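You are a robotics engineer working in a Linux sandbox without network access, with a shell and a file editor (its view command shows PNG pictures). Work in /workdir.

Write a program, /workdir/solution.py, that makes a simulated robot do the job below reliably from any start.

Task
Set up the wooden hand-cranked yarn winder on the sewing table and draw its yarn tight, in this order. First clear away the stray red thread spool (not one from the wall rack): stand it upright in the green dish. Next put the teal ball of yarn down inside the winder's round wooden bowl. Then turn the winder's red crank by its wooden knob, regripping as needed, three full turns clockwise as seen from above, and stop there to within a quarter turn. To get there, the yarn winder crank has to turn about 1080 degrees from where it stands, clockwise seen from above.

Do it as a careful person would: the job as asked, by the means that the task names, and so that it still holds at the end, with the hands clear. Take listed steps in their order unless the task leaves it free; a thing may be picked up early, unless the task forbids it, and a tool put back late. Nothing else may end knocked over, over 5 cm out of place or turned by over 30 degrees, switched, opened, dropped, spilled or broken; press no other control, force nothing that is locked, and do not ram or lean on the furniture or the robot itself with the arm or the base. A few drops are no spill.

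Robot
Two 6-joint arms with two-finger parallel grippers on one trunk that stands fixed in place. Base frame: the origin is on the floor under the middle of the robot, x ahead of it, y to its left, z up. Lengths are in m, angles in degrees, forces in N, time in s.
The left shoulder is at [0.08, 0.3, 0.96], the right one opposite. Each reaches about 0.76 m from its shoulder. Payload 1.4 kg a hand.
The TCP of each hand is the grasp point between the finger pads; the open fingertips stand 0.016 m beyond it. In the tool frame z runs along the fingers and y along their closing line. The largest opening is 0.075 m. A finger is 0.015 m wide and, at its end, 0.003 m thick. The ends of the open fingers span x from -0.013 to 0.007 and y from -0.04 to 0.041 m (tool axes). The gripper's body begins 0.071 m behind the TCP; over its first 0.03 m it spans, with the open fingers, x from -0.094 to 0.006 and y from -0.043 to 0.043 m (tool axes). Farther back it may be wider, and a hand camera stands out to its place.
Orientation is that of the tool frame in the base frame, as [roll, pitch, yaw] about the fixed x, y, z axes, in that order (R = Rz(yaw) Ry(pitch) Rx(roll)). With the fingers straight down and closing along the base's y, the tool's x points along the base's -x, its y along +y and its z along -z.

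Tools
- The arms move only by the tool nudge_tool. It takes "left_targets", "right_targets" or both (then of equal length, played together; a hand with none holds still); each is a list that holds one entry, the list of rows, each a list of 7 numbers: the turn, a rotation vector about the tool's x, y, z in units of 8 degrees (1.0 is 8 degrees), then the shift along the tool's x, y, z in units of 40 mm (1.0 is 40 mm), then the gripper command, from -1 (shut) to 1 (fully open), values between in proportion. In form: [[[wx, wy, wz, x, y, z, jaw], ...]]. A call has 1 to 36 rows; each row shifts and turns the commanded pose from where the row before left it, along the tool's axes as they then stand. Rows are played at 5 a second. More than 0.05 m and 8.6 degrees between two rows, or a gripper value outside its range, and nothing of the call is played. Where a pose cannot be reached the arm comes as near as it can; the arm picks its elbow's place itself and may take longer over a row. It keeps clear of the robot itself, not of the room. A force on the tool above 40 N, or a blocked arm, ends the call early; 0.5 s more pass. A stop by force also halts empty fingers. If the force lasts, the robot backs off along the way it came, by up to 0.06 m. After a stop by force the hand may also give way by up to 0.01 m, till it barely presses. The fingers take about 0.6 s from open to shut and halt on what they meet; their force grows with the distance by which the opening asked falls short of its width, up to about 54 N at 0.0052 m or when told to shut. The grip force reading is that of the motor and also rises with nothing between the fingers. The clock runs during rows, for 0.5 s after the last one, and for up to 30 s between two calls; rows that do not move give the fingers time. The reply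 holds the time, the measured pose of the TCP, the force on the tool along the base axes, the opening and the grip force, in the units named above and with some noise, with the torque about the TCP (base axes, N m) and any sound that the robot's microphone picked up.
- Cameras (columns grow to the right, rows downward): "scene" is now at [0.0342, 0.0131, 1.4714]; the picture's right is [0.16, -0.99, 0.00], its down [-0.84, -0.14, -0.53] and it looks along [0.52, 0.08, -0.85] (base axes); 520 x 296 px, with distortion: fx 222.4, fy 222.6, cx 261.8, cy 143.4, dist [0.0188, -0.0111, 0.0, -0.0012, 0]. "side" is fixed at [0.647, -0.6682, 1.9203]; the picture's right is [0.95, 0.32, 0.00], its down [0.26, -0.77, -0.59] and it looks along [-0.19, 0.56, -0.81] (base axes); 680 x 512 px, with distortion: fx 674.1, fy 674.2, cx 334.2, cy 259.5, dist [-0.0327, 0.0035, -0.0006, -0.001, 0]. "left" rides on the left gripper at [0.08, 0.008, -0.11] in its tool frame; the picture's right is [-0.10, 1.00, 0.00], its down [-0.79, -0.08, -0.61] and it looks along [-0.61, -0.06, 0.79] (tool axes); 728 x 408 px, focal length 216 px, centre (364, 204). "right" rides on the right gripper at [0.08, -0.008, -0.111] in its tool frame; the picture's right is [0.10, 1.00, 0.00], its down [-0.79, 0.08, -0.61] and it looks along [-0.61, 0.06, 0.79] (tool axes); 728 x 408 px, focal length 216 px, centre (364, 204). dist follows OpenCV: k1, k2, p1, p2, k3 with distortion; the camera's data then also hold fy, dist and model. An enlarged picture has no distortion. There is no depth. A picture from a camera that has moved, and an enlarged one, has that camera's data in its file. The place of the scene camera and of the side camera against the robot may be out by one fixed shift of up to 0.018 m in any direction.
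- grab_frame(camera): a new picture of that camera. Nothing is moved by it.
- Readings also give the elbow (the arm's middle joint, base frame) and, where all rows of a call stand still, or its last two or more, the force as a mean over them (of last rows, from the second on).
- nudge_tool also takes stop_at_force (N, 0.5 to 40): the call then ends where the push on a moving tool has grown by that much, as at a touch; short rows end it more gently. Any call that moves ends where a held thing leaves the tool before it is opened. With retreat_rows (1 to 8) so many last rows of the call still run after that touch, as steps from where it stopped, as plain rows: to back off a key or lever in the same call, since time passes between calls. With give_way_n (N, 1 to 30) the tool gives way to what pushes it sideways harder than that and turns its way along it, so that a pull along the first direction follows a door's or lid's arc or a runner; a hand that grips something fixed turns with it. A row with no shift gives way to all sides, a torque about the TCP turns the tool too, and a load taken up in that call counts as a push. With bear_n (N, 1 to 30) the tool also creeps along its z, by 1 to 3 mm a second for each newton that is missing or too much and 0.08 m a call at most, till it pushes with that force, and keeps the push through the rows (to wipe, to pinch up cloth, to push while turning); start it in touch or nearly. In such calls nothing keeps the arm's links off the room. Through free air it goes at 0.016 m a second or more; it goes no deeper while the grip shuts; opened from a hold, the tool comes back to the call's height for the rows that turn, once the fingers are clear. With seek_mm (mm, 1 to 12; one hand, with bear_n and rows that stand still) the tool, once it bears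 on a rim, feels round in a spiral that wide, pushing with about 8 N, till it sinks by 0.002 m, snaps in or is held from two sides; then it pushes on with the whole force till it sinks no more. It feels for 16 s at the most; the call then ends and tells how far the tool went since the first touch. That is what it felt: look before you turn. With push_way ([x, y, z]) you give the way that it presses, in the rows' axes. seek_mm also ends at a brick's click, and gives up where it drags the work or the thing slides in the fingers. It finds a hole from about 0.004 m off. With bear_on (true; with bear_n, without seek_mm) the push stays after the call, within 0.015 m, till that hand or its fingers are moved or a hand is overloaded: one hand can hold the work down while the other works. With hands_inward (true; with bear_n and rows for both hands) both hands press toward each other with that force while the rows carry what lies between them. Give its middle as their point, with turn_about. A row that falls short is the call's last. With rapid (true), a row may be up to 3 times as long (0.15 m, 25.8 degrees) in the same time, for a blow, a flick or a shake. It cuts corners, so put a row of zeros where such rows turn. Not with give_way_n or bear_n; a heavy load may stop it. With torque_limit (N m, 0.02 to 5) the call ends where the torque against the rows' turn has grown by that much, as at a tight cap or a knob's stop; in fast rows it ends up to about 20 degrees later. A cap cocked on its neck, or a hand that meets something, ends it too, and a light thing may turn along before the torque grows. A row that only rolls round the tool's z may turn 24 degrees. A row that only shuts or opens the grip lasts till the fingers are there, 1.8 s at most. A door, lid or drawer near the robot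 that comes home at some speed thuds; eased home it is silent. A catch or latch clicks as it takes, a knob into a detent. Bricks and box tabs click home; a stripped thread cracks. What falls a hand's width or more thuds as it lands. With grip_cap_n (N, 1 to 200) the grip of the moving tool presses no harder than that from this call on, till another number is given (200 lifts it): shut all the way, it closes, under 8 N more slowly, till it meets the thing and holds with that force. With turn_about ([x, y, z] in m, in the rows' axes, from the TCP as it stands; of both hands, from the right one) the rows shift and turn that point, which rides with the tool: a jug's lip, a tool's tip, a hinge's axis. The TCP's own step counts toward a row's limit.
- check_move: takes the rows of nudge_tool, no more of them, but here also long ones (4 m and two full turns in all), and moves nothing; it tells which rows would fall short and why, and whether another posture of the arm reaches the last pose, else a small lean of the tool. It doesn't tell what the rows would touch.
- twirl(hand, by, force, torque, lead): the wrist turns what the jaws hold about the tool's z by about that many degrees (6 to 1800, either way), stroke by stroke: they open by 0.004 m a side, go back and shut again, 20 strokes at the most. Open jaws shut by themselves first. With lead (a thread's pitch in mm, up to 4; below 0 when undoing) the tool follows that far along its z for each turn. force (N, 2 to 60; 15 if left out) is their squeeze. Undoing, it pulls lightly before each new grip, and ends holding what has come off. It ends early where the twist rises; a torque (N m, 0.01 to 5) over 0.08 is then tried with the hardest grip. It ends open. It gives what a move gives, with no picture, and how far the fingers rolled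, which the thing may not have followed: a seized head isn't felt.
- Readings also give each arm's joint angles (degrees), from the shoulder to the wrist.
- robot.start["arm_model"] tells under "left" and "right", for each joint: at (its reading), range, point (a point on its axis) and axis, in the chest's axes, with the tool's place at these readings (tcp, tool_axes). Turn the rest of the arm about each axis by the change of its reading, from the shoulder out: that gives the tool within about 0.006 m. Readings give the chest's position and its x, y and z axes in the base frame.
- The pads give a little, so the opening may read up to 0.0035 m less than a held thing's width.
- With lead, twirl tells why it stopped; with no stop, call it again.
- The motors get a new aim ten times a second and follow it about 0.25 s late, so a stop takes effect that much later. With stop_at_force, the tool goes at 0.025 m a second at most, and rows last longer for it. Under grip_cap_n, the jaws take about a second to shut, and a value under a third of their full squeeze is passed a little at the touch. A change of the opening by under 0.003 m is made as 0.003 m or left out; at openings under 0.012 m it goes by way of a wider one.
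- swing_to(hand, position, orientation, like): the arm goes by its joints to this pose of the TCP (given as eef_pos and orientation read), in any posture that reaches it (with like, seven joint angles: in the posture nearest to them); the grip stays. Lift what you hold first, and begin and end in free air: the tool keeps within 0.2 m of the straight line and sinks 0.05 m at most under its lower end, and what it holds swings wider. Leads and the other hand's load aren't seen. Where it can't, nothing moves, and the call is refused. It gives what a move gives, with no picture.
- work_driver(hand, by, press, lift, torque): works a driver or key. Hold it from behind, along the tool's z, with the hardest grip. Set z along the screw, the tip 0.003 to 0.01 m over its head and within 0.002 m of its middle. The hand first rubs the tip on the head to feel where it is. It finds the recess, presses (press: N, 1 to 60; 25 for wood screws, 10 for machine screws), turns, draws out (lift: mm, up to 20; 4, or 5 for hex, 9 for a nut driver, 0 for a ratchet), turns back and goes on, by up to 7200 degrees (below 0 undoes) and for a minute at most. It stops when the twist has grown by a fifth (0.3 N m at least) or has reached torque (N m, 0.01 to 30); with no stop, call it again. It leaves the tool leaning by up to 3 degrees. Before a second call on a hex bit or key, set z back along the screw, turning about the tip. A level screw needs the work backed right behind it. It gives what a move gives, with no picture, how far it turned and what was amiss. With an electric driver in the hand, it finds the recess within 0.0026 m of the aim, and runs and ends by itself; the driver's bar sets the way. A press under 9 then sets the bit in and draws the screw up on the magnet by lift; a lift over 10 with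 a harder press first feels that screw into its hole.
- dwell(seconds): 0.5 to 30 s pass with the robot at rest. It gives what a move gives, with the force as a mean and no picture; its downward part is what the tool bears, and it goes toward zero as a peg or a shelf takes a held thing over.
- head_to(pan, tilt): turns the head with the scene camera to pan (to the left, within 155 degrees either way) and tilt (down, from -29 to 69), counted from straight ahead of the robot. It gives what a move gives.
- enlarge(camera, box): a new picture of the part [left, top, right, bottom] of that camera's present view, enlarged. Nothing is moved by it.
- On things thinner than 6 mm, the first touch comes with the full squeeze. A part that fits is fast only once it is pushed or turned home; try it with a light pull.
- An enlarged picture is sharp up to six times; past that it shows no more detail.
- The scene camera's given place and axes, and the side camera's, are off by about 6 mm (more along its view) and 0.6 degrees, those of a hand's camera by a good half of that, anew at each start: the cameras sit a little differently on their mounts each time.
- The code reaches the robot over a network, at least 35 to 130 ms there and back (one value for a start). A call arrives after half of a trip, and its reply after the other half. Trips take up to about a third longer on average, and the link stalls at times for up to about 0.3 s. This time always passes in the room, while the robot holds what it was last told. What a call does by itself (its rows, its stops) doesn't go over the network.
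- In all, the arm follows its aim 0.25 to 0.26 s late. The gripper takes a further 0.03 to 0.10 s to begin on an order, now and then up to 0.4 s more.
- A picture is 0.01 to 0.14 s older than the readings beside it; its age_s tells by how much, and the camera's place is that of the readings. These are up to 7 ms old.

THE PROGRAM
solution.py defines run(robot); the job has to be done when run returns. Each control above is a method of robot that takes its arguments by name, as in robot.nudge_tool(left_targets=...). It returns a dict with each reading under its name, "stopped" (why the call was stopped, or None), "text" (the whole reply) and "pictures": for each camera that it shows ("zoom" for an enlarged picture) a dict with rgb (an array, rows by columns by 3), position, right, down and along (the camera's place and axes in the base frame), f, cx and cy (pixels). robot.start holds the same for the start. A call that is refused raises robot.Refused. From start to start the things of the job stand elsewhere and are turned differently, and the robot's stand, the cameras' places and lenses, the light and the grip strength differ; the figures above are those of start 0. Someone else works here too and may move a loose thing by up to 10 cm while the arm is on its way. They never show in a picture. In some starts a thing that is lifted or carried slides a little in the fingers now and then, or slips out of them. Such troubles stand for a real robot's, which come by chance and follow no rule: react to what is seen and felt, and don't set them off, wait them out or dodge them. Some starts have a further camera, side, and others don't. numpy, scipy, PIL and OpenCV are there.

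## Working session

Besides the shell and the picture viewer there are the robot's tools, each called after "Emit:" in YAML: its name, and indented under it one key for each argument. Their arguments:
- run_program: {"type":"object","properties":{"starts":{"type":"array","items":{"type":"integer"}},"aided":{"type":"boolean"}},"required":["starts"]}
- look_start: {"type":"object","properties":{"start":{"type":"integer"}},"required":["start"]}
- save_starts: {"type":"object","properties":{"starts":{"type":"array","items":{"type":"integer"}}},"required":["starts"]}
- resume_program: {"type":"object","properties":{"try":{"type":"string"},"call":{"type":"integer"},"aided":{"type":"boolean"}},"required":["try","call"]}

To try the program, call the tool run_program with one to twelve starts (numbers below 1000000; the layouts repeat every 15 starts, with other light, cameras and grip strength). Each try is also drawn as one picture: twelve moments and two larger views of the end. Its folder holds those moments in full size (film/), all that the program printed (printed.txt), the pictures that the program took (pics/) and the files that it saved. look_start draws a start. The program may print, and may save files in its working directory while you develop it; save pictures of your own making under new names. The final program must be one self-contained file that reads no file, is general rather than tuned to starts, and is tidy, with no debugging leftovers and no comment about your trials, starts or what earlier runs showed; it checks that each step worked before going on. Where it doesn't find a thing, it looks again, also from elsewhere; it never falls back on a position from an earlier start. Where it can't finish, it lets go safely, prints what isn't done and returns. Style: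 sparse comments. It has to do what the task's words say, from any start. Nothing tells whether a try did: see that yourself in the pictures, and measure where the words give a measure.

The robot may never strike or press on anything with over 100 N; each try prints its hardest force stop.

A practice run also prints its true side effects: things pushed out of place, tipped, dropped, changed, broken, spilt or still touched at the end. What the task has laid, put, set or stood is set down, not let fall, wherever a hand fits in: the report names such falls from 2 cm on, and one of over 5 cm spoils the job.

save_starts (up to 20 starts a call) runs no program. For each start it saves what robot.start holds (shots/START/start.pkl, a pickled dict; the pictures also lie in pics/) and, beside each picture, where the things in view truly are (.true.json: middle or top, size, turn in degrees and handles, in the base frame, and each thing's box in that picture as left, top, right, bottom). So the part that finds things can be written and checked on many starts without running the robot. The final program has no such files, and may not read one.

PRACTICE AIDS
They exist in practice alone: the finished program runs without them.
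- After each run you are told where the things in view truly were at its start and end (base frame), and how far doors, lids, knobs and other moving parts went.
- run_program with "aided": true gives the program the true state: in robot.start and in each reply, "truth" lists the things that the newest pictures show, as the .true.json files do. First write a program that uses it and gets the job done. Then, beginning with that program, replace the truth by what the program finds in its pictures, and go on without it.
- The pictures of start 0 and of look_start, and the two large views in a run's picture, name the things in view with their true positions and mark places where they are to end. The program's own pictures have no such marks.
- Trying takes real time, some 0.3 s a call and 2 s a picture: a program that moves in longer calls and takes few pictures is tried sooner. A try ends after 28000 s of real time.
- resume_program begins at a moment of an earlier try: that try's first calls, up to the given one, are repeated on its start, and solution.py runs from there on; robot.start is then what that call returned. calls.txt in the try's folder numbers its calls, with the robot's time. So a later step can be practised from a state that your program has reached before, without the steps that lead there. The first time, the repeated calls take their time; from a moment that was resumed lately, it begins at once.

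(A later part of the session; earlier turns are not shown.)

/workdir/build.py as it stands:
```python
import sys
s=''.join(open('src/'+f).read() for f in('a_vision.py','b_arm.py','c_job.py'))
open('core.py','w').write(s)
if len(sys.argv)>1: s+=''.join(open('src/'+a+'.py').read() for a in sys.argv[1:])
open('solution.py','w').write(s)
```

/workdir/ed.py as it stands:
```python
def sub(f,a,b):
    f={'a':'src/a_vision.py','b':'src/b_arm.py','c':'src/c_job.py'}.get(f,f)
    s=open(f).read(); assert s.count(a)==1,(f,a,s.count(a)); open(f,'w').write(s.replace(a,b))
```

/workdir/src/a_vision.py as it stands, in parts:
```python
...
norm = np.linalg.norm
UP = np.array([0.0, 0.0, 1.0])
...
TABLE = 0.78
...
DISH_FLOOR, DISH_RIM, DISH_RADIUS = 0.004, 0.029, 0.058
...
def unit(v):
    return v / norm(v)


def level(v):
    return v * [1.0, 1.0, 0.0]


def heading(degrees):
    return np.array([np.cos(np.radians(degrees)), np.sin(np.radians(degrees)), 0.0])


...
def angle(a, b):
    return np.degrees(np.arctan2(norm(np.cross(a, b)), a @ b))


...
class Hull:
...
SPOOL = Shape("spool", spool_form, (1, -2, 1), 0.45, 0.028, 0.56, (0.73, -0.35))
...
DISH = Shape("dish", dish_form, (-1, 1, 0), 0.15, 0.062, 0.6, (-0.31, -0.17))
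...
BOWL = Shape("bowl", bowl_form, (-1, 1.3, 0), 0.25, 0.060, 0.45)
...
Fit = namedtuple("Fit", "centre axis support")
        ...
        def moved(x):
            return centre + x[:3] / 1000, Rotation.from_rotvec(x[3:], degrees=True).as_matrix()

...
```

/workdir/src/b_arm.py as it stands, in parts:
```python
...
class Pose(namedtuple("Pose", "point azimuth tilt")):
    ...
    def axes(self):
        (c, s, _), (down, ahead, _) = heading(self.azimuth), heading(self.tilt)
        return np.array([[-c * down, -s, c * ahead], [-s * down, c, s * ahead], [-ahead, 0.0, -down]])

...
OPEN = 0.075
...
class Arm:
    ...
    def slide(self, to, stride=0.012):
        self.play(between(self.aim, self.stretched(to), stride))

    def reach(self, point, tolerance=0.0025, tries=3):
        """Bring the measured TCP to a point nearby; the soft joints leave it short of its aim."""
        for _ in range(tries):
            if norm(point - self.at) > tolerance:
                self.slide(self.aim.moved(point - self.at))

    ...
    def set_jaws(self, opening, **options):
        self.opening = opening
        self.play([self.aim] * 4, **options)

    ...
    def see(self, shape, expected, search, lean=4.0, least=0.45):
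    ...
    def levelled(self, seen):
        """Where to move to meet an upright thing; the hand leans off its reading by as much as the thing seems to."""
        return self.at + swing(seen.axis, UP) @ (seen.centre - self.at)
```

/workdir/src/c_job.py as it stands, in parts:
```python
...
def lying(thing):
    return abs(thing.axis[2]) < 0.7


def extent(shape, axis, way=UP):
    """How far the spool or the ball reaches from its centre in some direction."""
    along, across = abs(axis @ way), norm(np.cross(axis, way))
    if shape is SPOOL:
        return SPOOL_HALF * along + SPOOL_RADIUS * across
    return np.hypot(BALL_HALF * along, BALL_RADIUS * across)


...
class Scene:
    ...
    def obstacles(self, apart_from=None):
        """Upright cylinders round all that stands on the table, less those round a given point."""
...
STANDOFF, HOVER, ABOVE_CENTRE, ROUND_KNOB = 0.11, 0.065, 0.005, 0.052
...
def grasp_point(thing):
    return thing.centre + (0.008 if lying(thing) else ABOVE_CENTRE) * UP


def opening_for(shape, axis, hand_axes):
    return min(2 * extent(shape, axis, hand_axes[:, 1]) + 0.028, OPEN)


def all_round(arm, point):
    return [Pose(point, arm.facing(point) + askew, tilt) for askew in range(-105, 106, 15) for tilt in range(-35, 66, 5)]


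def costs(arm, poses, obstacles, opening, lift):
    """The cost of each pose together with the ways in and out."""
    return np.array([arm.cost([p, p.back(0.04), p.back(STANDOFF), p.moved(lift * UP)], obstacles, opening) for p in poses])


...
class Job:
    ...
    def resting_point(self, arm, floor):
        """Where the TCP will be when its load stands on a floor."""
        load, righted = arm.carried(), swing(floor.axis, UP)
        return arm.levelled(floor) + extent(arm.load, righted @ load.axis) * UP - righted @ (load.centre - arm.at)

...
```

```bash
cd /workdir && sed -n '/DROPPED at 0.38/,/^150 /p' runs/013_start27/out.txt | cut -c1-190 | grep -v "fit#.* \(ball\|crank\) " | grep -v "^  crank"
```

```text
Trouble: DROPPED at 0.38
32 t=38.0 l n=4 at=[0.5401 0.0787 0.9538] off=[ 2.8  0.1 -6.2] az=-17 ti=50 rot=0.7 gap=0.0 F=[3.9, -1.2, -0.5] 
33 t=39.8 l n=4 at=[0.5399 0.0783 0.954 ] off=[ 2.6 -0.3 -6. ] az=-17 ti=50 rot=0.7 gap=0.075 F=[3.9, -1.3, -0.8] 
34 t=44.7 l n=22 at=[0.3117 0.4806 0.9609] off=[1.7 0.4 1. ] az=0 ti=10 rot=0.4 gap=0.075 F=[3.0, 0.8, 0.9] 
  fit#16 dish s=1.00 c=[0.3931 0.1247 0.784 ] d=[ 0.   0.1 -0. ] ax=[0. 0. 1.] [([0.388, 0.137, 0.795], 0)]
  fit#18 spool s=0.37 c=[0.3956 0.118  0.807 ] d=[2.7 5.2 0. ] ax=[-0.  0.  1.] [([0.389, 0.128, 0.799], 90)]
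  fit#18 spool s=0.57 c=[0.3949 0.1072 0.7995] d=[-2.  -6.8 -0. ] ax=[ 0.81  0.57 -0.11] [([0.389, 0.128, 0.799], 90)]
  fit#18 spool s=0.52 c=[0.3886 0.1123 0.7995] d=[-8.3 -1.7 -0. ] ax=[ 0.75  0.65 -0.16] [([0.389, 0.128, 0.799], 90)]
  fit#18 spool s=1.00 c=[0.3956 0.1163 0.7995] d=[-1.3  2.3  0. ] ax=[-0.74  0.67 -0.06] [([0.389, 0.128, 0.799], 90)]
  fit#18 spool s=1.00 c=[0.3956 0.1163 0.7995] d=[-1.3  2.4  0. ] ax=[-0.75  0.66 -0.06] [([0.389, 0.128, 0.799], 90)]
PLAN left Pose(point=array([0.3956, 0.1163, 0.8075]), azimuth=np.float64(-41.798842581304285), tilt=45)
40 t=50.0 l n=16 at=[0.3393 0.1683 0.8871] off=[1.7 0.2 1.8] az=-42 ti=45 rot=0.3 gap=0.075 F=[3.7, 0.0, 1.0] 
  fit#19 spool s=0.96 c=[0.3871 0.1313 0.7964] d=[-8.5 15.  -3.1] ax=[-0.78  0.63  0.02] [([0.389, 0.128, 0.799], 90)]
42 t=51.7 l n=5 at=[0.3574 0.1573 0.8444] off=[0.8 0.4 2.7] az=-42 ti=45 rot=0.5 gap=0.059 F=[-1.5, 2.0, 3.0] 
  fit#20 spool s=0.94 c=[0.3872 0.1313 0.7958] d=[ 0.1  0.  -0.6] ax=[-0.78  0.63  0.02] [([0.389, 0.128, 0.799], 90)]
44 t=53.0 l n=3 at=[0.3668 0.1467 0.82  ] off=[-3.8  1.5 -2.2] az=-42 ti=45 rot=0.4 gap=0.059 F=[-2.1, 1.8, -0.7] 
45 t=53.8 l n=1 at=[0.3739 0.1437 0.8257] off=[-1.2 -0.4 -1.4] az=-42 ti=45 rot=0.3 gap=0.059 F=[-1.7, 1.0, -0.8] 
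46 t=54.6 l n=1 at=[0.374  0.1441 0.8258] off=[ 1.4 -1.9 -0.5] az=-42 ti=45 rot=0.3 gap=0.059 F=[2.7, -1.0, -2.3] 
  fit#21 spool s=0.95 c=[0.389  0.1305 0.7958] d=[ 1.8 -0.8 -0. ] ax=[-0.78  0.63  0.02] [([0.389, 0.128, 0.799], 90)]
48 t=55.8 l n=3 at=[0.3854 0.1354 0.8046] off=[-2.2  3.   0.3] az=-42 ti=45 rot=0.5 gap=0.059 F=[-2.1, 1.3, 2.9] 
49 t=56.6 l n=1 at=[0.3882 0.1305 0.8037] off=[-3.   3.   0.2] az=-42 ti=45 rot=0.4 gap=0.059 F=[-3.2, 2.3, 1.5] 
  fit#22 spool s=0.84 c=[0.3903 0.1289 0.7958] d=[ 1.3 -1.7  0.1] ax=[-0.78  0.63  0.02] [([0.389, 0.128, 0.799], 90)]
51 t=57.5 l n=1 at=[0.3908 0.1279 0.8035] off=[-2.5  2.  -0.1] az=-42 ti=45 rot=0.4 gap=0.059 F=[-1.8, 1.7, 0.9] 
52 t=60.3 l n=4 at=[0.3924 0.1272 0.8047] off=[-0.9  1.3  1.1] az=-42 ti=45 rot=0.3 gap=0.0313 F=[-1.8, 1.6, 0.3] 
53 t=61.6 l n=4 at=[0.3924 0.1272 0.8047] off=[-0.9  1.3  1.1] az=-42 ti=45 rot=0.3 gap=0.0313 F=[-0.9, 2.0, 1.2] 
54 t=63.0 l n=4 at=[0.3897 0.1285 0.8429] off=[-3.6  2.6 -5.7] az=-42 ti=45 rot=0.9 gap=0.0313 F=[-0.4, 0.4, -3.1] 
  fit#23 spool s=0.57 c=[0.3942 0.124  0.8336] d=[ 5.1 -5.4 -1.6] ax=[-0.77  0.64 -0.01] [([0.387, 0.129, 0.837], 91)]
56 t=70.9 l n=35 at=[0.3745 0.1337 0.8766] off=[-0.9 -0.3 -0.4] az=62 ti=-35 rot=1.0 gap=0.0313 F=[4.4, -0.5, -1.0] 
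  fit#24 dish s=0.77 c=[0.3862 0.142  0.7808] d=[-7.  17.3 -3.2] ax=[ 0.01 -0.04  1.  ] [([0.388, 0.137, 0.795], 0)]
  fit#25 spool s=0.72 c=[0.3704 0.1261 0.876 ] d=[-0.5 -0.6  7.5] ax=[-0.03 -0.18  0.98] [([0.368, 0.123, 0.874], 170)]
59 t=72.5 l n=4 at=[0.389  0.1456 0.8442] off=[-3.3 -0.9  2.7] az=62 ti=-35 rot=0.7 gap=0.0313 F=[-4.8, -0.6, 0.6] 
60 t=73.3 l n=1 at=[0.3919 0.1455 0.8405] off=[-2.7 -1.5  2. ] az=62 ti=-35 rot=0.6 gap=0.0313 F=[-3.8, -0.6, 1.4] 
  fit#26 dish s=0.81 c=[0.3873 0.1402 0.7824] d=[ 1.1 -1.8  1.6] ax=[0.02 0.01 1.  ] [([0.388, 0.137, 0.795], 0)]
  fit#27 spool s=0.74 c=[0.3876 0.1373 0.8458] d=[-0.3 -0.6  5.8] ax=[-0.02 -0.17  0.98] [([0.385, 0.135, 0.838], 170)]
63 t=74.7 l n=3 at=[0.3964 0.1498 0.8157] off=[ 0.9 -0.8  7.1] az=62 ti=-35 rot=0.3 gap=0.0313 F=[-2.4, -1.8, 3.6] 
64 t=75.5 l n=1 at=[0.3965 0.1491 0.8146] off=[ 4.5 -0.7 11.1] az=62 ti=-35 rot=0.5 gap=0.0313 F=[1.4, 0.5, 3.8] 
65 t=76.2 l n=1 at=[0.3962 0.148  0.8149] off=[ 7.9 -1.8 15.4] az=62 ti=-35 rot=1.8 gap=0.0313 F=[5.6, 0.9, 5.4] 
  fit#28 dish s=0.72 c=[0.3889 0.1382 0.7857] d=[ 1.6 -2.   3.3] ax=[-0.04  0.01  1.  ] [([0.389, 0.139, 0.798], 6)]
67 t=77.1 l n=1 at=[0.3963 0.1479 0.8147] off=[ 8.  -1.9 19.2] az=62 ti=-35 rot=2.0 gap=0.0313 F=[2.1, 1.8, 7.7] 
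68 t=77.8 l n=1 at=[0.3964 0.1479 0.8146] off=[ 8.1 -1.9 23.1] az=62 ti=-35 rot=2.3 gap=0.0313 F=[4.1, 1.2, 8.0] 
69 t=78.7 l n=1 at=[0.3963 0.1476 0.8144] off=[ 8.  -2.2 26.9] az=62 ti=-35 rot=2.5 gap=0.0313 F=[1.5, 1.3, 9.6] 
70 t=79.5 l n=1 at=[0.3964 0.1475 0.8144] off=[ 8.1 -2.3 30.9] az=62 ti=-35 rot=2.6 gap=0.0313 F=[0.8, 2.3, 11.6] 
71 t=80.2 l n=1 at=[0.3967 0.148  0.8141] off=[ 8.4 -1.8 34.6] az=62 ti=-35 rot=3.4 gap=0.0313 F=[0.2, 3.4, 13.6] 
72 t=81.0 l n=1 at=[0.3969 0.1479 0.814 ] off=[ 8.6 -1.9 38.5] az=62 ti=-35 rot=4.0 gap=0.0313 F=[-2.0, 4.2, 14.7] 
73 t=81.8 l n=1 at=[0.3972 0.148  0.814 ] off=[ 8.9 -1.8 42.5] az=62 ti=-35 rot=4.8 gap=0.0313 F=[-2.6, 5.0, 16.2] 
74 t=82.5 l n=1 at=[0.3973 0.1477 0.814 ] off=[ 9.  -2.1 46.5] az=62 ti=-35 rot=5.2 gap=0.0313 F=[-2.4, 4.6, 18.5] 
75 t=84.1 l n=4 at=[0.4042 0.1438 0.8119] off=[15.9 -6.  44.4] az=62 ti=-35 rot=6.6 gap=0.0593 F=[0.4, 2.9, 15.4] 
76 t=86.3 l n=8 at=[0.4082 0.1896 0.8339] off=[-2.8 -3.3 -3.2] az=62 ti=-35 rot=0.8 gap=0.0614 F=[-1.8, -1.9, -2.9] 
77 t=91.2 l n=22 at=[0.31   0.4776 0.9579] off=[ 0.  -2.6 -2. ] az=0 ti=10 rot=0.5 gap=0.075 F=[3.8, 0.7, 1.8] 
  fit#31 dish s=0.91 c=[0.4002 0.1511 0.784 ] d=[ 7.1 26.4 -0. ] ax=[0. 0. 1.] [([0.395, 0.162, 0.795], 0)]
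  fit#33 spool s=0.00 c=[0.3938 0.1249 0.807 ] d=[0. 0. 0.] ax=[0. 0. 1.] [([0.414, 0.192, 0.811], 138)]
  fit#34 spool s=0.37 c=[0.424  0.1765 0.807 ] d=[ 3.9 -2.1  0. ] ax=[-0.  0.  1.] [([0.414, 0.192, 0.811], 138)]
  fit#34 spool s=0.51 c=[0.4195 0.1839 0.7995] d=[-4.9  3.4 -0. ] ax=[ 0.96 -0.24 -0.17] [([0.414, 0.192, 0.811], 138)]
  fit#34 spool s=0.68 c=[0.4221 0.1755 0.7995] d=[-2.3 -5.   0. ] ax=[0.56 0.81 0.17] [([0.414, 0.192, 0.811], 138)]
  fit#34 spool s=0.65 c=[0.4227 0.1763 0.7995] d=[-1.6 -4.3  0. ] ax=[0.52 0.83 0.2 ] [([0.414, 0.192, 0.811], 138)]
  fit#34 spool s=0.63 c=[0.4226 0.1762 0.7995] d=[-1.8 -4.4  0. ] ax=[0.47 0.87 0.18] [([0.414, 0.192, 0.811], 138)]
  fit#34 spool s=0.50 c=[0.4204 0.185  0.7995] d=[-4.   4.4 -0. ] ax=[-0.91  0.35  0.22] [([0.414, 0.192, 0.811], 138)]
PLAN left Pose(point=array([0.4221, 0.1755, 0.8075]), azimuth=np.float64(55.08333690688582), tilt=45)
84 t=97.2 l n=19 at=[0.3777 0.1118 0.8855] off=[0.2 0.1 0.2] az=55 ti=45 rot=0.6 gap=0.075 F=[-2.9, 4.2, 0.2] 
  fit#35 spool s=0.56 c=[0.4031 0.1775 0.8106] d=[-19.    2.   11.1] ax=[0.45 0.87 0.21] [([0.414, 0.192, 0.811], 138)]
86 t=98.8 l n=4 at=[0.3785 0.1442 0.8536] off=[-2.  -1.8 -4. ] az=55 ti=45 rot=0.8 gap=0.0587 F=[2.1, -5.0, -1.5] 
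87 t=99.6 l n=1 at=[0.3797 0.1469 0.8549] off=[-3.  -1.  -6.8] az=55 ti=45 rot=1.1 gap=0.0587 F=[0.4, -0.7, -1.8] 
88 t=100.3 l n=1 at=[0.38   0.1463 0.8572] off=[-3.7 -0.8 -7.4] az=55 ti=45 rot=1.1 gap=0.0587 F=[-0.2, -0.5, -1.3] 
  fit#36 spool s=0.68 c=[0.4116 0.191  0.8088] d=[ 8.5 13.5 -1.8] ax=[0.37 0.8  0.48] [([0.414, 0.192, 0.811], 138)]
90 t=101.8 l n=4 at=[0.4021 0.1726 0.8415] off=[-1.4 -1.7 -4.1] az=55 ti=45 rot=0.7 gap=0.0587 F=[1.3, -2.6, -0.9] 
91 t=102.6 l n=1 at=[0.3999 0.1742 0.8378] off=[-1.4 -1.1 -4.5] az=55 ti=45 rot=0.8 gap=0.0587 F=[0.9, -1.9, -0.1] 
  fit#37 spool s=0.58 c=[0.4114 0.1937 0.8181] d=[-0.2  2.6  9.2] ax=[0.56 0.82 0.14] [([0.414, 0.192, 0.811], 138)]
93 t=104.1 l n=3 at=[0.4136 0.1925 0.8297] off=[ 0.7 -2.3 -0.9] az=55 ti=45 rot=0.4 gap=0.0587 F=[2.2, -4.0, 0.2] 
94 t=104.9 l n=1 at=[0.41   0.194  0.8263] off=[-0.7 -2.  -0.6] az=55 ti=45 rot=0.7 gap=0.0587 F=[1.9, -2.4, -0.4] 
  fit#38 spool s=0.49 c=[0.4129 0.1956 0.8174] d=[ 1.5  2.  -0.6] ax=[0.57 0.8  0.21] [([0.414, 0.192, 0.811], 138)]
96 t=105.8 l n=1 at=[0.4122 0.1951 0.8263] off=[-1.4 -2.5  0.2] az=55 ti=45 rot=0.4 gap=0.0587 F=[-0.2, -0.4, 1.0] 
97 t=108.7 l n=4 at=[0.4139 0.1958 0.827 ] off=[ 0.3 -1.8  0.9] az=55 ti=45 rot=0.2 gap=0.0298 F=[1.4, -1.4, 0.2] 
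98 t=110.1 l n=4 at=[0.4139 0.1958 0.827 ] off=[ 0.3 -1.8  0.9] az=55 ti=45 rot=0.2 gap=0.0298 F=[0.4, -0.8, 0.7] 
99 t=111.5 l n=4 at=[0.412  0.1979 0.8648] off=[-1.6  0.3 -6.3] az=55 ti=45 rot=0.8 gap=0.0298 F=[-0.3, 0.4, -2.2] 
  fit#39 spool s=0.55 c=[0.4026 0.1869 0.8401] d=[-10.1 -11.7 -15.8] ax=[0.59 0.76 0.26] [([0.411, 0.196, 0.849], 142)]
Trouble: the left hand cannot set the spool down there as it holds it
101 t=113.2 l n=4 at=[0.412  0.1979 0.8647] off=[-1.6  0.3 -6.4] az=55 ti=45 rot=0.8 gap=0.0298 F=[-0.7, -1.2, -1.4] 
102 t=118.2 l n=18 at=[0.4935 0.2728 0.8779] off=[ 0.7 -1.1  4.9] az=-3 ti=30 rot=0.5 gap=0.0298 F=[-0.3, -0.3, 1.6] 
  fit#40 spool s=0.58 c=[0.4748 0.2746 0.8577] d=[ 1.4 -0.3  0.1] ax=[ 1.   -0.09  0.04] [([0.49, 0.272, 0.865], 129)]
104 t=119.9 l n=5 at=[0.5249 0.2709 0.8414] off=[-5.9 -1.  -0.4] az=-3 ti=30 rot=0.7 gap=0.0298 F=[-7.1, 0.2, 1.0] 
105 t=120.7 l n=1 at=[0.5347 0.2705 0.8478] off=[-2.7 -1.4  0.8] az=-3 ti=30 rot=0.5 gap=0.0298 F=[-8.7, -0.3, -0.1] 
106 t=121.4 l n=1 at=[0.5349 0.2707 0.8474] off=[ 0.7 -1.6  1.5] az=-3 ti=30 rot=0.5 gap=0.0298 F=[1.4, -0.5, -0.4] 
107 t=122.4 l n=2 at=[0.5315 0.2712 0.8296] off=[ 0.8 -1.3  6.4] az=-3 ti=30 rot=0.5 gap=0.0298 F=[-0.6, -0.7, 1.3] 
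108 t=123.2 l n=1 at=[0.5316 0.2711 0.824 ] off=[ 0.9 -1.1  5.8] az=-3 ti=30 rot=0.5 gap=0.0298 F=[-0.1, -1.1, 1.7] 
109 t=123.9 l n=1 at=[0.5322 0.2712 0.8197] off=[ 1.5 -1.   5.5] az=-3 ti=30 rot=0.6 gap=0.0298 F=[-1.2, -1.3, 2.6] 
110 t=124.7 l n=1 at=[0.5324 0.2715 0.8192] off=[ 1.7 -0.7  9. ] az=-3 ti=30 rot=0.6 gap=0.0298 F=[1.4, -1.5, 5.5] 
111 t=126.7 l n=4 at=[0.5325 0.2709 0.8197] off=[ 1.8 -1.3  9.5] az=-3 ti=30 rot=0.7 gap=0.0609 F=[0.4, 0.6, 0.0] 
112 t=128.9 l n=8 at=[0.4913 0.274  0.8825] off=[ 3.  -0.8 -1.4] az=-3 ti=30 rot=0.1 gap=0.0609 F=[6.0, -0.8, -2.2] 
113 t=133.5 l n=15 at=[0.3095 0.4767 0.9555] off=[-0.5 -3.5 -4.4] az=0 ti=10 rot=0.9 gap=0.0748 F=[-0.3, -1.6, -1.6] 
  fit#43 dish s=1.00 c=[0.4005 0.1494 0.784 ] d=[ 0.4 -1.7 -0. ] ax=[0. 0. 1.] [([0.395, 0.162, 0.795], 0)]
  fit#45 spool s=0.02 c=[0.5111 0.2644 0.803 ] d=[ 2.9 -5.7  0. ] ax=[ 0. -0.  1.] [([0.543, 0.288, 0.795], 90)]
  fit#45 spool s=0.97 c=[0.5477 0.2728 0.7955] d=[34.2 -0.2 -0. ] ax=[ 1.   -0.04  0.02] [([0.543, 0.288, 0.795], 90)]
  fit#45 spool s=0.97 c=[0.5477 0.2728 0.7955] d=[34.2 -0.2 -0. ] ax=[ 1.   -0.04  0.03] [([0.543, 0.288, 0.795], 90)]
  fit#45 spool s=0.65 c=[0.5521 0.2653 0.7955] d=[38.6 -7.7  0. ] ax=[ 0.44  0.9  -0.06] [([0.543, 0.288, 0.795], 90)]
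PLAN left Pose(point=array([0.5477, 0.2728, 0.8035]), azimuth=np.float64(-2.557324408682417), tilt=45)
119 t=138.0 l n=14 at=[0.4714 0.2755 0.8849] off=[ 1.4 -0.8  3.6] az=-3 ti=45 rot=0.2 gap=0.0748 F=[1.4, 1.1, 2.1] 
  fit#46 spool s=0.91 c=[0.5409 0.2892 0.7907] d=[-6.8 16.3 -4.8] ax=[ 1.    0.   -0.02] [([0.543, 0.288, 0.795], 90)]
121 t=139.8 l n=5 at=[0.494  0.2911 0.8336] off=[-6.5 -0.7 -0.3] az=-3 ti=45 rot=0.8 gap=0.0588 F=[-4.4, -0.5, 0.5] 
122 t=140.5 l n=1 at=[0.5053 0.2913 0.8408] off=[-3.2 -0.4  3. ] az=-3 ti=45 rot=0.6 gap=0.0588 F=[-4.4, -0.3, 1.0] 
123 t=141.3 l n=1 at=[0.5054 0.2911 0.8389] off=[ 0.2 -0.2  4.4] az=-3 ti=45 rot=0.4 gap=0.0588 F=[-0.1, -0.2, 2.3] 
  fit#47 spool s=0.94 c=[0.541  0.2899 0.7911] d=[0.1 0.7 0.5] ax=[ 1.    0.   -0.03] [([0.543, 0.288, 0.795], 90)]
125 t=142.4 l n=2 at=[0.5145 0.2913 0.8145] off=[-4.9  0.3 -1.3] az=-3 ti=45 rot=0.8 gap=0.0588 F=[-3.1, -0.4, 1.9] 
126 t=143.2 l n=1 at=[0.522  0.2903 0.8214] off=[-2.6 -0.2 -0.1] az=-3 ti=45 rot=0.3 gap=0.0588 F=[-3.2, 0.7, -0.1] 
127 t=143.9 l n=1 at=[0.522  0.2904 0.8214] off=[-0.3 -0.6  1. ] az=-3 ti=45 rot=0.3 gap=0.0588 F=[-1.1, -0.9, 0.4] 
  fit#48 spool s=0.90 c=[0.5418 0.2892 0.7912] d=[ 0.8 -0.7  0.1] ax=[ 1.   -0.   -0.02] [([0.543, 0.288, 0.795], 90)]
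129 t=145.2 l n=3 at=[0.5382 0.2888 0.7991] off=[-3.8 -1.   0.9] az=-3 ti=45 rot=0.6 gap=0.0588 F=[-7.4, 0.2, 2.7] 
130 t=146.0 l n=1 at=[0.5438 0.2896 0.8   ] off=[-1.8 -0.6  1.7] az=-3 ti=45 rot=0.3 gap=0.0588 F=[-4.3, 0.2, 1.7] 
  fit#49 spool s=0.82 c=[0.5591 0.2871 0.791 ] d=[17.3 -2.2 -0.2] ax=[1.   0.01 0.04] [([0.543, 0.288, 0.795], 90)]
132 t=147.1 l n=2 at=[0.5606 0.2881 0.8003] off=[-0.3  0.4  3. ] az=-3 ti=45 rot=0.3 gap=0.0588 F=[-6.6, 0.8, 2.4] 
133 t=149.8 l n=4 at=[0.5609 0.2884 0.7999] off=[-0.   0.7  2.6] az=-3 ti=45 rot=0.4 gap=0.0313 F=[-1.9, -0.3, 0.7] 
134 t=151.2 l n=4 at=[0.5609 0.2884 0.7999] off=[-0.   0.7  2.6] az=-3 ti=45 rot=0.4 gap=0.0313 F=[-2.0, -0.1, 1.1] 
135 t=152.6 l n=4 at=[0.5566 0.2884 0.8323] off=[ -4.3   0.7 -10. ] az=-3 ti=45 rot=1.1 gap=0.0313 F=[-0.9, 0.5, -1.9] 
  fit#50 spool s=0.79 c=[0.5429 0.2881 0.824 ] d=[-12.    0.7   1. ] ax=[ 1.    0.04 -0.04] [([0.538, 0.289, 0.827], 88)]
137 t=159.4 l n=30 at=[0.3822 0.1571 0.8739] off=[ 0.  -0.4 -3.1] az=66 ti=-35 rot=0.6 gap=0.0313 F=[3.0, 0.3, -0.4] 
  fit#51 dish s=0.59 c=[0.3934 0.1661 0.7809] d=[-7.  16.7 -3.1] ax=[ 0.01 -0.02  1.  ] [([0.395, 0.162, 0.795], 0)]
  fit#52 spool s=0.73 c=[0.3789 0.1466 0.891 ] d=[ 0.3 -0.3  5.3] ax=[-0.01  0.17 -0.99] [([0.376, 0.144, 0.886], 9)]
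140 t=161.3 l n=5 at=[0.3968 0.1726 0.8279] off=[-1.1 -1.8  1.3] az=66 ti=-35 rot=0.4 gap=0.0313 F=[-5.0, -1.6, 0.7] 
141 t=162.1 l n=1 at=[0.3975 0.1737 0.8242] off=[-1.4 -2.1  2. ] az=66 ti=-35 rot=0.5 gap=0.0313 F=[-3.9, -1.4, 0.5] 
  fit#53 dish s=0.81 c=[0.3951 0.1649 0.7816] d=[ 1.6 -1.2  0.7] ax=[-0.    0.01  1.  ] [([0.395, 0.162, 0.795], 0)]
  fit#54 spool s=0.77 c=[0.394  0.1636 0.8424] d=[-0.4  0.3  1. ] ax=[-0.02  0.16 -0.99] [([0.391, 0.161, 0.837], 9)]
144 t=163.5 l n=3 at=[0.4015 0.176  0.8098] off=[ 1.8 -1.9 15. ] az=66 ti=-35 rot=0.8 gap=0.0313 F=[-6.9, -0.1, 6.9] 
145 t=164.4 l n=2 at=[0.4021 0.1764 0.8097] off=[ 5.6 -1.4 28. ] az=66 ti=-35 rot=2.5 gap=0.0313 F=[-1.3, 2.3, 11.1] 
146 t=165.5 l n=2 at=[0.4021 0.1766 0.8092] off=[ 9.4 -0.6 40.4] az=66 ti=-35 rot=4.3 gap=0.0313 F=[2.7, 5.4, 16.3] 
  fit#55 dish s=0.72 c=[0.3987 0.1649 0.792 ] d=[ 3.6 -0.  10.4] ax=[-0.13 -0.05  0.99] [([0.398, 0.168, 0.806], 21)]
148 t=166.4 l n=1 at=[0.4024 0.1763 0.8092] off=[ 9.7 -0.9 44.4] az=66 ti=-35 rot=5.1 gap=0.0313 F=[-3.0, 4.9, 17.3] 
149 t=167.2 l n=1 at=[0.4027 0.1758 0.8093] off=[10.  -1.4 48.5] az=66 ti=-35 rot=5.7 gap=0.0313 F=[-2.4, 5.6, 18.7] 
150 t=167.9 l n=1 at=[0.4031 0.1753 0.8092] off=[10.4 -1.9 52.4] az=66 ti=-35 rot=6.3 gap=0.0313 F=[-3.5, 7.4, 21.5] 
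```

```bash
cd /workdir && for r in runs/00[89]_* runs/010_*; do echo "== $r"; awk '/fit#.* bowl /{b=NR} {l[NR]=$0} END{for(i=b+1;i<b+9;i++) if(l[i]~/ t=/) print l[i]}' $r/out.txt | awk '/gap=0.0[67]/{c++} c<=2{p[NR]=$0} END{n=0; for(i in p) n=(i+0>n)?i+0:n; for(i=n-2;i<=n;i++) print substr(p[i],1,125)}'; done 2>/dev/null | head -80; cat t_cover.py
```

```text
== runs/008_start5



== runs/009_start5



== runs/010_start10
86 t=89.1 l n=1 at=[0.6291 0.1049 0.8308] off=[ 2.7  1.9 11.1] az=-18 ti=40 rot=0.7 gap=0.0484 F=[-1.3, 0.7, 2.2] 
87 t=90.7 l n=4 at=[0.6294 0.1049 0.8288] off=[3.  1.9 9.1] az=-18 ti=40 rot=1.0 gap=0.0733 F=[0.5, -0.2, 2.8] 
88 t=92.9 l n=8 at=[0.5788 0.1223 0.8798] off=[ 4.3  2.1 -5. ] az=-18 ti=40 rot=0.2 gap=0.0749 F=[8.3, -1.6, -0.3] 
== runs/010_start11
75 t=81.0 l n=1 at=[0.6254 0.1524 0.8377] off=[1.  0.6 8.9] az=-14 ti=45 rot=0.5 gap=0.0525 F=[-2.4, 0.7, 3.1] 
76 t=82.7 l n=4 at=[0.6259 0.1537 0.8377] off=[1.5 1.9 8.9] az=-14 ti=45 rot=0.5 gap=0.0738 F=[-1.8, 1.3, 4.5] 
77 t=84.9 l n=8 at=[0.5706 0.1679 0.8854] off=[ 4.5  1.6 -3.5] az=-14 ti=45 rot=0.4 gap=0.0746 F=[7.3, -1.1, -0.3] 
== runs/010_start13
83 t=83.4 l n=1 at=[0.6244 0.1034 0.8381] off=[ 0.9 -0.4 10. ] az=-17 ti=45 rot=0.6 gap=0.0487 F=[-4.7, 1.8, 3.1] 
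84 t=85.3 l n=4 at=[0.6251 0.1052 0.839 ] off=[ 1.6  1.4 10.9] az=-17 ti=45 rot=0.5 gap=0.0748 F=[0.2, 0.1, 0.9] 
85 t=87.5 l n=8 at=[0.5697 0.1215 0.8846] off=[ 3.5 -0.3 -3.6] az=-17 ti=45 rot=0.3 gap=0.0748 F=[5.3, -1.3, -0.5] 
== runs/010_start14
80 t=81.1 l n=1 at=[0.6822 0.0589 0.8348] off=[ 2.1 -2.  12.9] az=-23 ti=55 rot=0.9 gap=0.0488 F=[2.0, -1.3, 3.1] 
81 t=82.6 l n=4 at=[0.6817 0.0591 0.8332] off=[ 1.6 -1.8 11.3] az=-23 ti=55 rot=0.8 gap=0.0749 F=[-3.3, 1.0, 1.3] 
82 t=84.8 l n=8 at=[0.616  0.0862 0.8633] off=[ 0.2 -1.5 -7.4] az=-23 ti=55 rot=1.2 gap=0.0749 F=[6.7, -3.6, -2.0] 
== runs/010_start6
78 t=77.5 l n=1 at=[0.6292 0.1531 0.8387] off=[-0.1  0.1  4.7] az=-0 ti=40 rot=0.2 gap=0.0494 F=[0.3, 0.6, 0.9] 
79 t=79.1 l n=4 at=[0.6292 0.1533 0.8387] off=[-0.1  0.3  4.7] az=-0 ti=40 rot=0.2 gap=0.0751 F=[-2.0, -0.2, 1.8] 
80 t=81.2 l n=8 at=[0.578  0.1536 0.8931] off=[ 3.4  0.2 -6. ] az=-0 ti=40 rot=0.3 gap=0.0751 F=[2.5, -0.3, -2.6] 
== runs/010_start7
82 t=81.9 l n=1 at=[0.629  0.1061 0.8334] off=[ 0.5 -1.1  9. ] az=-3 ti=40 rot=0.6 gap=0.0522 F=[0.0, 0.3, 1.7] 
83 t=83.5 l n=4 at=[0.6291 0.1052 0.832 ] off=[ 0.6 -2.   7.6] az=-3 ti=40 rot=0.6 gap=0.0727 F=[0.7, -0.2, 3.0] 
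84 t=85.7 l n=8 at=[0.577  0.1095 0.8839] off=[ 3.  -0.4 -5.6] az=-3 ti=40 rot=0.2 gap=0.0749 F=[7.1, -2.8, -0.3] 
== runs/010_start8
93 t=102.5 l n=1 at=[0.6222 0.1083 0.8393] off=[ 6.1 -1.4 13.3] az=-18 ti=45 rot=1.6 gap=0.0503 F=[3.5, -1.0, 3.8] 
94 t=104.2 l n=4 at=[0.6212 0.1092 0.8376] off=[ 5.1 -0.5 11.6] az=-18 ti=45 rot=1.5 gap=0.0746 F=[0.7, -0.7, 2.6] 
95 t=106.4 l n=8 at=[0.5617 0.1285 0.8827] off=[ 2.7 -0.1 -3.4] az=-18 ti=45 rot=0.4 gap=0.075 F=[4.8, -2.2, 0.5] 
== runs/010_start9
90 t=99.6 l n=1 at=[0.629  0.1518 0.8321] off=[ 2.6 -0.1 12.2] az=-14 ti=40 rot=0.6 gap=0.0522 F=[6.2, -0.5, 3.4] 
91 t=101.6 l n=4 at=[0.6294 0.1531 0.8325] off=[ 3.   1.2 12.6] az=-14 ti=40 rot=0.5 gap=0.0742 F=[-0.4, 0.7, 0.5] 
92 t=103.9 l n=8 at=[0.5754 0.1655 0.8803] off=[ 2.   0.6 -4.7] az=-14 ti=40 rot=0.2 gap=0.075 F=[5.2, -0.3, -1.7] 
from t_plan import *
import sys
rng=np.random.default_rng(int(sys.argv[1]));N=int(sys.argv[2]);res=[]
def walk(arm,path):
    bad=[]
    K=kin.Kin(j.robot.start['arm_model'][arm.side],j.robot.start['chest position']);q=None
    for p in path:
        q,e=K.ik(p.point,p.axes,q)
        if e>2e-3: bad.append(round(e*1000))
    return bad
for n in range(N):
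    i=int(rng.integers(15));j=mk(i);S=j.scene;T=S.things
    a,b=T[SPOOL].centre,T[DISH].centre;del T[SPOOL]
    while True:
        c=a+(b-a)*rng.uniform(0,1.05)+np.r_[rng.normal(0,.05,2),0];ax=heading(rng.uniform(0,180))
        ends=[c+s*ax*.02 for s in(-1,0,1)];fl=[S.floor(e) for e in ends]
        P=np.array(S.obstacles());d=lambda e,P:norm(P[:,:2]-e[:2],axis=1)-P[:,2]
        hi=P[P[:,3]>fl[1]+.003]
        if len(set(fl))==1 and all((abs(d(e,hi))>.015).all() for e in ends) and (d(c,hi)>0).sum()>=len(hi)-(abs(fl[1]-.784)<1e-4) and c[0]>a[0]-.37: break
    c[2]=fl[1]+SPOOL_RADIUS;T[SPOOL]=Fit(c,ax,1);o=f"{i} {c} {bearing(ax):.0f} fl{fl[1]:.3f}:";t0=time.time();ok=0
    for k in range(4):
        try: arm,g=j.plan_grasp(SPOOL,DISH)
        except Trouble as e: o+=' NOPLAN';break
        path=[];arm.play=lambda p:path.extend(p);arm.aim=arm.parking;arm.load=None
        arm.travel(g.back(STANDOFF),S.obstacles());path+=[g];th=T.pop(SPOOL);h=th.axis@g.axes
        cost,r=Releases(S,arm,SPOOL,[T[DISH].centre]).best(h);fin=cost<np.inf
        if not fin: cost,r=Releases(S,arm,SPOOL,S.free_spots(),True).best(h)
        arm.aim=g.moved(.045*UP);arm.at=arm.aim.point;arm.axes=g.axes;arm.take(SPOOL,th._replace(centre=th.centre+.045*UP))
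        arm.travel(r.moved(HOVER*UP-.02*heading(arm.facing(r.point))),S.obstacles());path+=[r]
        arm.aim=r.back(.085);arm.load=None;arm.travel(arm.parking,S.obstacles())
        ax=r.axes@h;up=abs(ax[2])>.7
        o+=f" [{arm.side[0]} {'ends' if abs(h[1])>.7 else 'side'} {g.azimuth-arm.facing(g.point):.0f}/{g.tilt} -> {r.azimuth-arm.facing(r.point):.0f}/{r.tilt} {'DISH' if fin else 'up' if up else 'lie'} c{cost:.1f} {walk(arm,path) or ''}]"
        if fin: ok=k+1;break
        T[SPOOL]=Fit(level(r.point)+(TABLE+(SPOOL_HALF if up else SPOOL_RADIUS))*UP,UP if up else unit(level(ax)),1)
    res.append(ok);print(o,f"{time.time()-t0:.0f}s",flush=True)
print(np.bincount(res))
```

```bash
cd /workdir && python3 - <<'E'
from ed import sub
# arm
sub('b','''        for _ in range(tries):
            if norm(point - self.at) > tolerance:
                self.slide(self.aim.moved(point - self.at))
''','''        for _ in range(tries):
            if norm(point - self.at) > tolerance:
                self.slide(self.aim.moved(point - self.at))
                if self.bearing_down():
                    return

    def bearing_down(self):
        return self.at[2] - self.aim.point[2] > 0.018
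''')
sub('b','''    def take(self, shape, thing):
''','''    def release(self, opening):
        """Open the jaws; if they meet a wall on the way, draw back a little and try again."""
        self.load = None
        for _ in range(4):
            self.set_jaws(opening)
            if self.gap > opening - 0.004:
                return
            self.opening = self.gap - 0.003
            self.slide(self.aim.back(0.007), stride=0.002)

    def take(self, shape, thing):
''')
# job
sub('c','''    def free_spots(self, apart_from=None):
''','''    def dish_rim(self):
        return [(*(self[DISH].centre + DISH_RADIUS * heading(a))[:2], 0.005, TABLE + DISH_RIM) for a in range(0, 360, 18)]

    def free_spots(self, apart_from=None):
''')
sub('c','''                self.things[shape] = seen._replace(axis=unit(level(seen.axis)) if lying(seen) else UP)
''','''                if shape is SPOOL:
                    seen = seen._replace(axis=unit(level(seen.axis)) if lying(seen) else UP)
                self.things[shape] = seen
''')
sub('c','''def grasp_point(thing):
    return thing.centre + (0.008 if lying(thing) else ABOVE_CENTRE) * UP
''','''def grasp_point(shape, thing, hand_axes):
    """A lying spool is taken toward the end that will be up."""
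    if shape is SPOOL and lying(thing):
        return thing.centre + 0.008 * UP - 0.01 * level(hand_axes[:, 2])
    return thing.centre + ABOVE_CENTRE * UP
''')
sub('c','''            self.costs = np.append(self.costs, costs(arm, poses, scene.obstacles(apart_from=floor), OPEN, HOVER))
''','''            obstacles = scene.obstacles(apart_from=floor) + scene.dish_rim()
            self.costs = np.append(self.costs, costs(arm, poses, obstacles, opening_for(shape, UP, poses[0].axes), HOVER))
''')
sub('c','''        point = grasp_point(thing)
        poses = all_round(arm, point)
''','''        point = thing.centre
        poses = all_round(arm, point)
''')
sub('c','''        for pose in poses:
            cost, = costs''','''        for pose in poses:
            pose = pose._replace(point=grasp_point(shape, thing, pose.axes))
            cost, = costs''')
sub('c','''        axis, lean = thing.axis, 10 if lying(thing) else 1.5
        for search, back in ((0.035, 0.055), (0.012, 0.03), (0.01, 0.0), (0.01, 0.0)):
            thing = arm.see(shape, thing._replace(axis=axis), search, lean)
            arm.reach(grasp_point(thing) - back * arm.axes[:, 2])
''','''        axis, stages = thing.axis, [(0.035, 0.055), (0.012, 0.03), (0.01, 0.0)]
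        upright = angle(axis, UP) < 2
        for search, back in stages + stages[-1:] * int(upright):
            thing = arm.see(shape, thing._replace(axis=axis), search, lean=1.5 if upright else 15.0)
            arm.reach(grasp_point(shape, thing, arm.axes) - back * arm.axes[:, 2])
''')
sub('c','''            point = self.resting_point(arm, target)
            arm.reach(point + height * UP)
''','''            point = self.resting_point(arm, target)
            if holder is BOWL:  # the fingers have less room in the bowl than the ball has
                off_middle = level(point - arm.levelled(target))
                point = point - off_middle * min(1.0, 0.007 / norm(off_middle))
            arm.reach(point + height * UP)
''')
sub('c','''        for _ in range(8):
            before = arm.at[2]
            arm.slide(arm.aim.moved(-0.004 * UP))
            if before - arm.at[2] < 0.0015 and arm.at[2] < point[2] + 0.006:
                break
''','''        for _ in range(8):
            before = arm.at[2]
            arm.slide(arm.aim.moved(-0.004 * UP))
            if before - arm.at[2] < 0.0015 and (arm.at[2] < point[2] + 0.006 or arm.bearing_down()):
                break
''')
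sub('c','''        self.scene.things[shape], arm.load = Fit(floor + extent(shape, axis) * UP, axis, 0.0), None
        arm.set_jaws(opening_for(shape, axis, arm.axes))
''','''        self.scene.things[shape] = Fit(floor + extent(shape, axis) * UP, axis, 0.0)
        arm.release(opening_for(shape, axis, arm.axes))
''')
sub('c','''            arm.load = None
            with suppress(Trouble, self.robot.Refused):
                arm.set_jaws(OPEN)
''','''            with suppress(Trouble, self.robot.Refused):
                arm.release(OPEN)
''')
E
python3 build.py dev dev_drop && grep -n "grasp_point\|lying" t_plan.py | head; (python3 t_cover.py 1 12 > c1.txt &  python3 t_cover.py 2 12 > c2.txt; wait); cat c1.txt c2.txt
```

```text
7 [0.524 0.107 0.795] 99 fl0.780: [l side -59/50 -> -90/-25 DISH c3.1 ] 2s
7 [0.458 0.183 0.799] 24 fl0.784: [l side 41/50 -> -90/-25 DISH c3.1 ] 1s
5 [0.466 0.055 0.795] 175 fl0.780: [l side 26/50 -> -90/-25 DISH c3.1 ] 2s
6 [0.548 0.199 0.795] 95 fl0.780: [l ends 17/25 -> 0/10 lie c4.0 ] [l side -89/-25 -> 0/50 DISH c1.4 ] 2s
13 [0.5   0.06  0.795] 92 fl0.780: [l side 120/-35 -> -45/45 DISH c0.7 ] 1s
6 [0.465 0.224 0.799] 123 fl0.784: [l side -47/50 -> 90/-25 DISH c3.2 ] 1s
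11 [0.415 0.233 0.795] 85 fl0.780: [l ends 6/10 -> -15/10 lie c4.0 ] [l side 76/50 -> 75/-25 DISH c2.9 ] 5s
11 [0.408 0.119 0.795] 159 fl0.780: [l side 7/50 -> 75/-25 DISH c2.9 ] 1s
1 [0.509 0.079 0.795] 118 fl0.780: [l side -37/40 -> 105/-35 DISH c5.4 ] 2s
9 [0.52  0.127 0.795] 146 fl0.780: [l side -14/50 -> -60/-25 DISH c2.7 ] 1s
4 [0.503 0.062 0.795] 137 fl0.780: [l side -15/45 -> -75/-30 DISH c3.7 ] 2s
5 [0.448 0.076 0.795] 76 fl0.780: [l ends 16/10 -> -15/15 lie c4.0 ] [l side -105/-15 -> -30/60 DISH c3.2 ] 3s
[0 9 3]
12 [ 0.568 -0.052  0.795] 108 fl0.780: [l side -38/50 -> 90/-25 DISH c3.1 ] 2s
3 [0.459 0.093 0.795] 78 fl0.780: [l side 105/-35 -> -30/45 DISH c0.7 ] 1s
10 [0.512 0.11  0.795] 123 fl0.780: [l side -35/40 -> -90/-35 DISH c5.2 ] 2s
10 [0.481 0.118 0.795] 92 fl0.780: [l side 115/-25 -> -30/50 DISH c1.5 ] 2s
10 [0.372 0.199 0.799] 85 fl0.784: [l side 102/-35 -> -30/45 DISH c0.6 ] 1s
13 [0.324 0.114 0.795] 36 fl0.780: [l side -108/-30 -> -45/50 DISH c1.1 ] 1s
6 [0.54  0.19  0.795] 73 fl0.780: [l ends -4/25 -> 0/10 lie c4.0 ] [l side -89/-25 -> 0/50 DISH c1.4 ] 2s
13 [0.51  0.082 0.795] 79 fl0.780: [l side 104/-35 -> -45/45 DISH c0.7 ] 2s
7 [0.476 0.063 0.795] 125 fl0.780: [l side -26/40 -> 105/-35 DISH c5.4 ] 2s
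13 [0.511 0.153 0.795] 18 fl0.780: [l side 37/50 -> 60/-25 DISH c2.8 ] 1s
7 [0.515 0.107 0.795] 33 fl0.780: [l side 56/50 -> -90/-25 DISH c3.1 ] 2s
0 [ 0.519 -0.16   0.795] 112 fl0.780: [r side 94/-15 -> 0/60 DISH c3.1 [16, 44]] 1s
[ 0 11  1]
```

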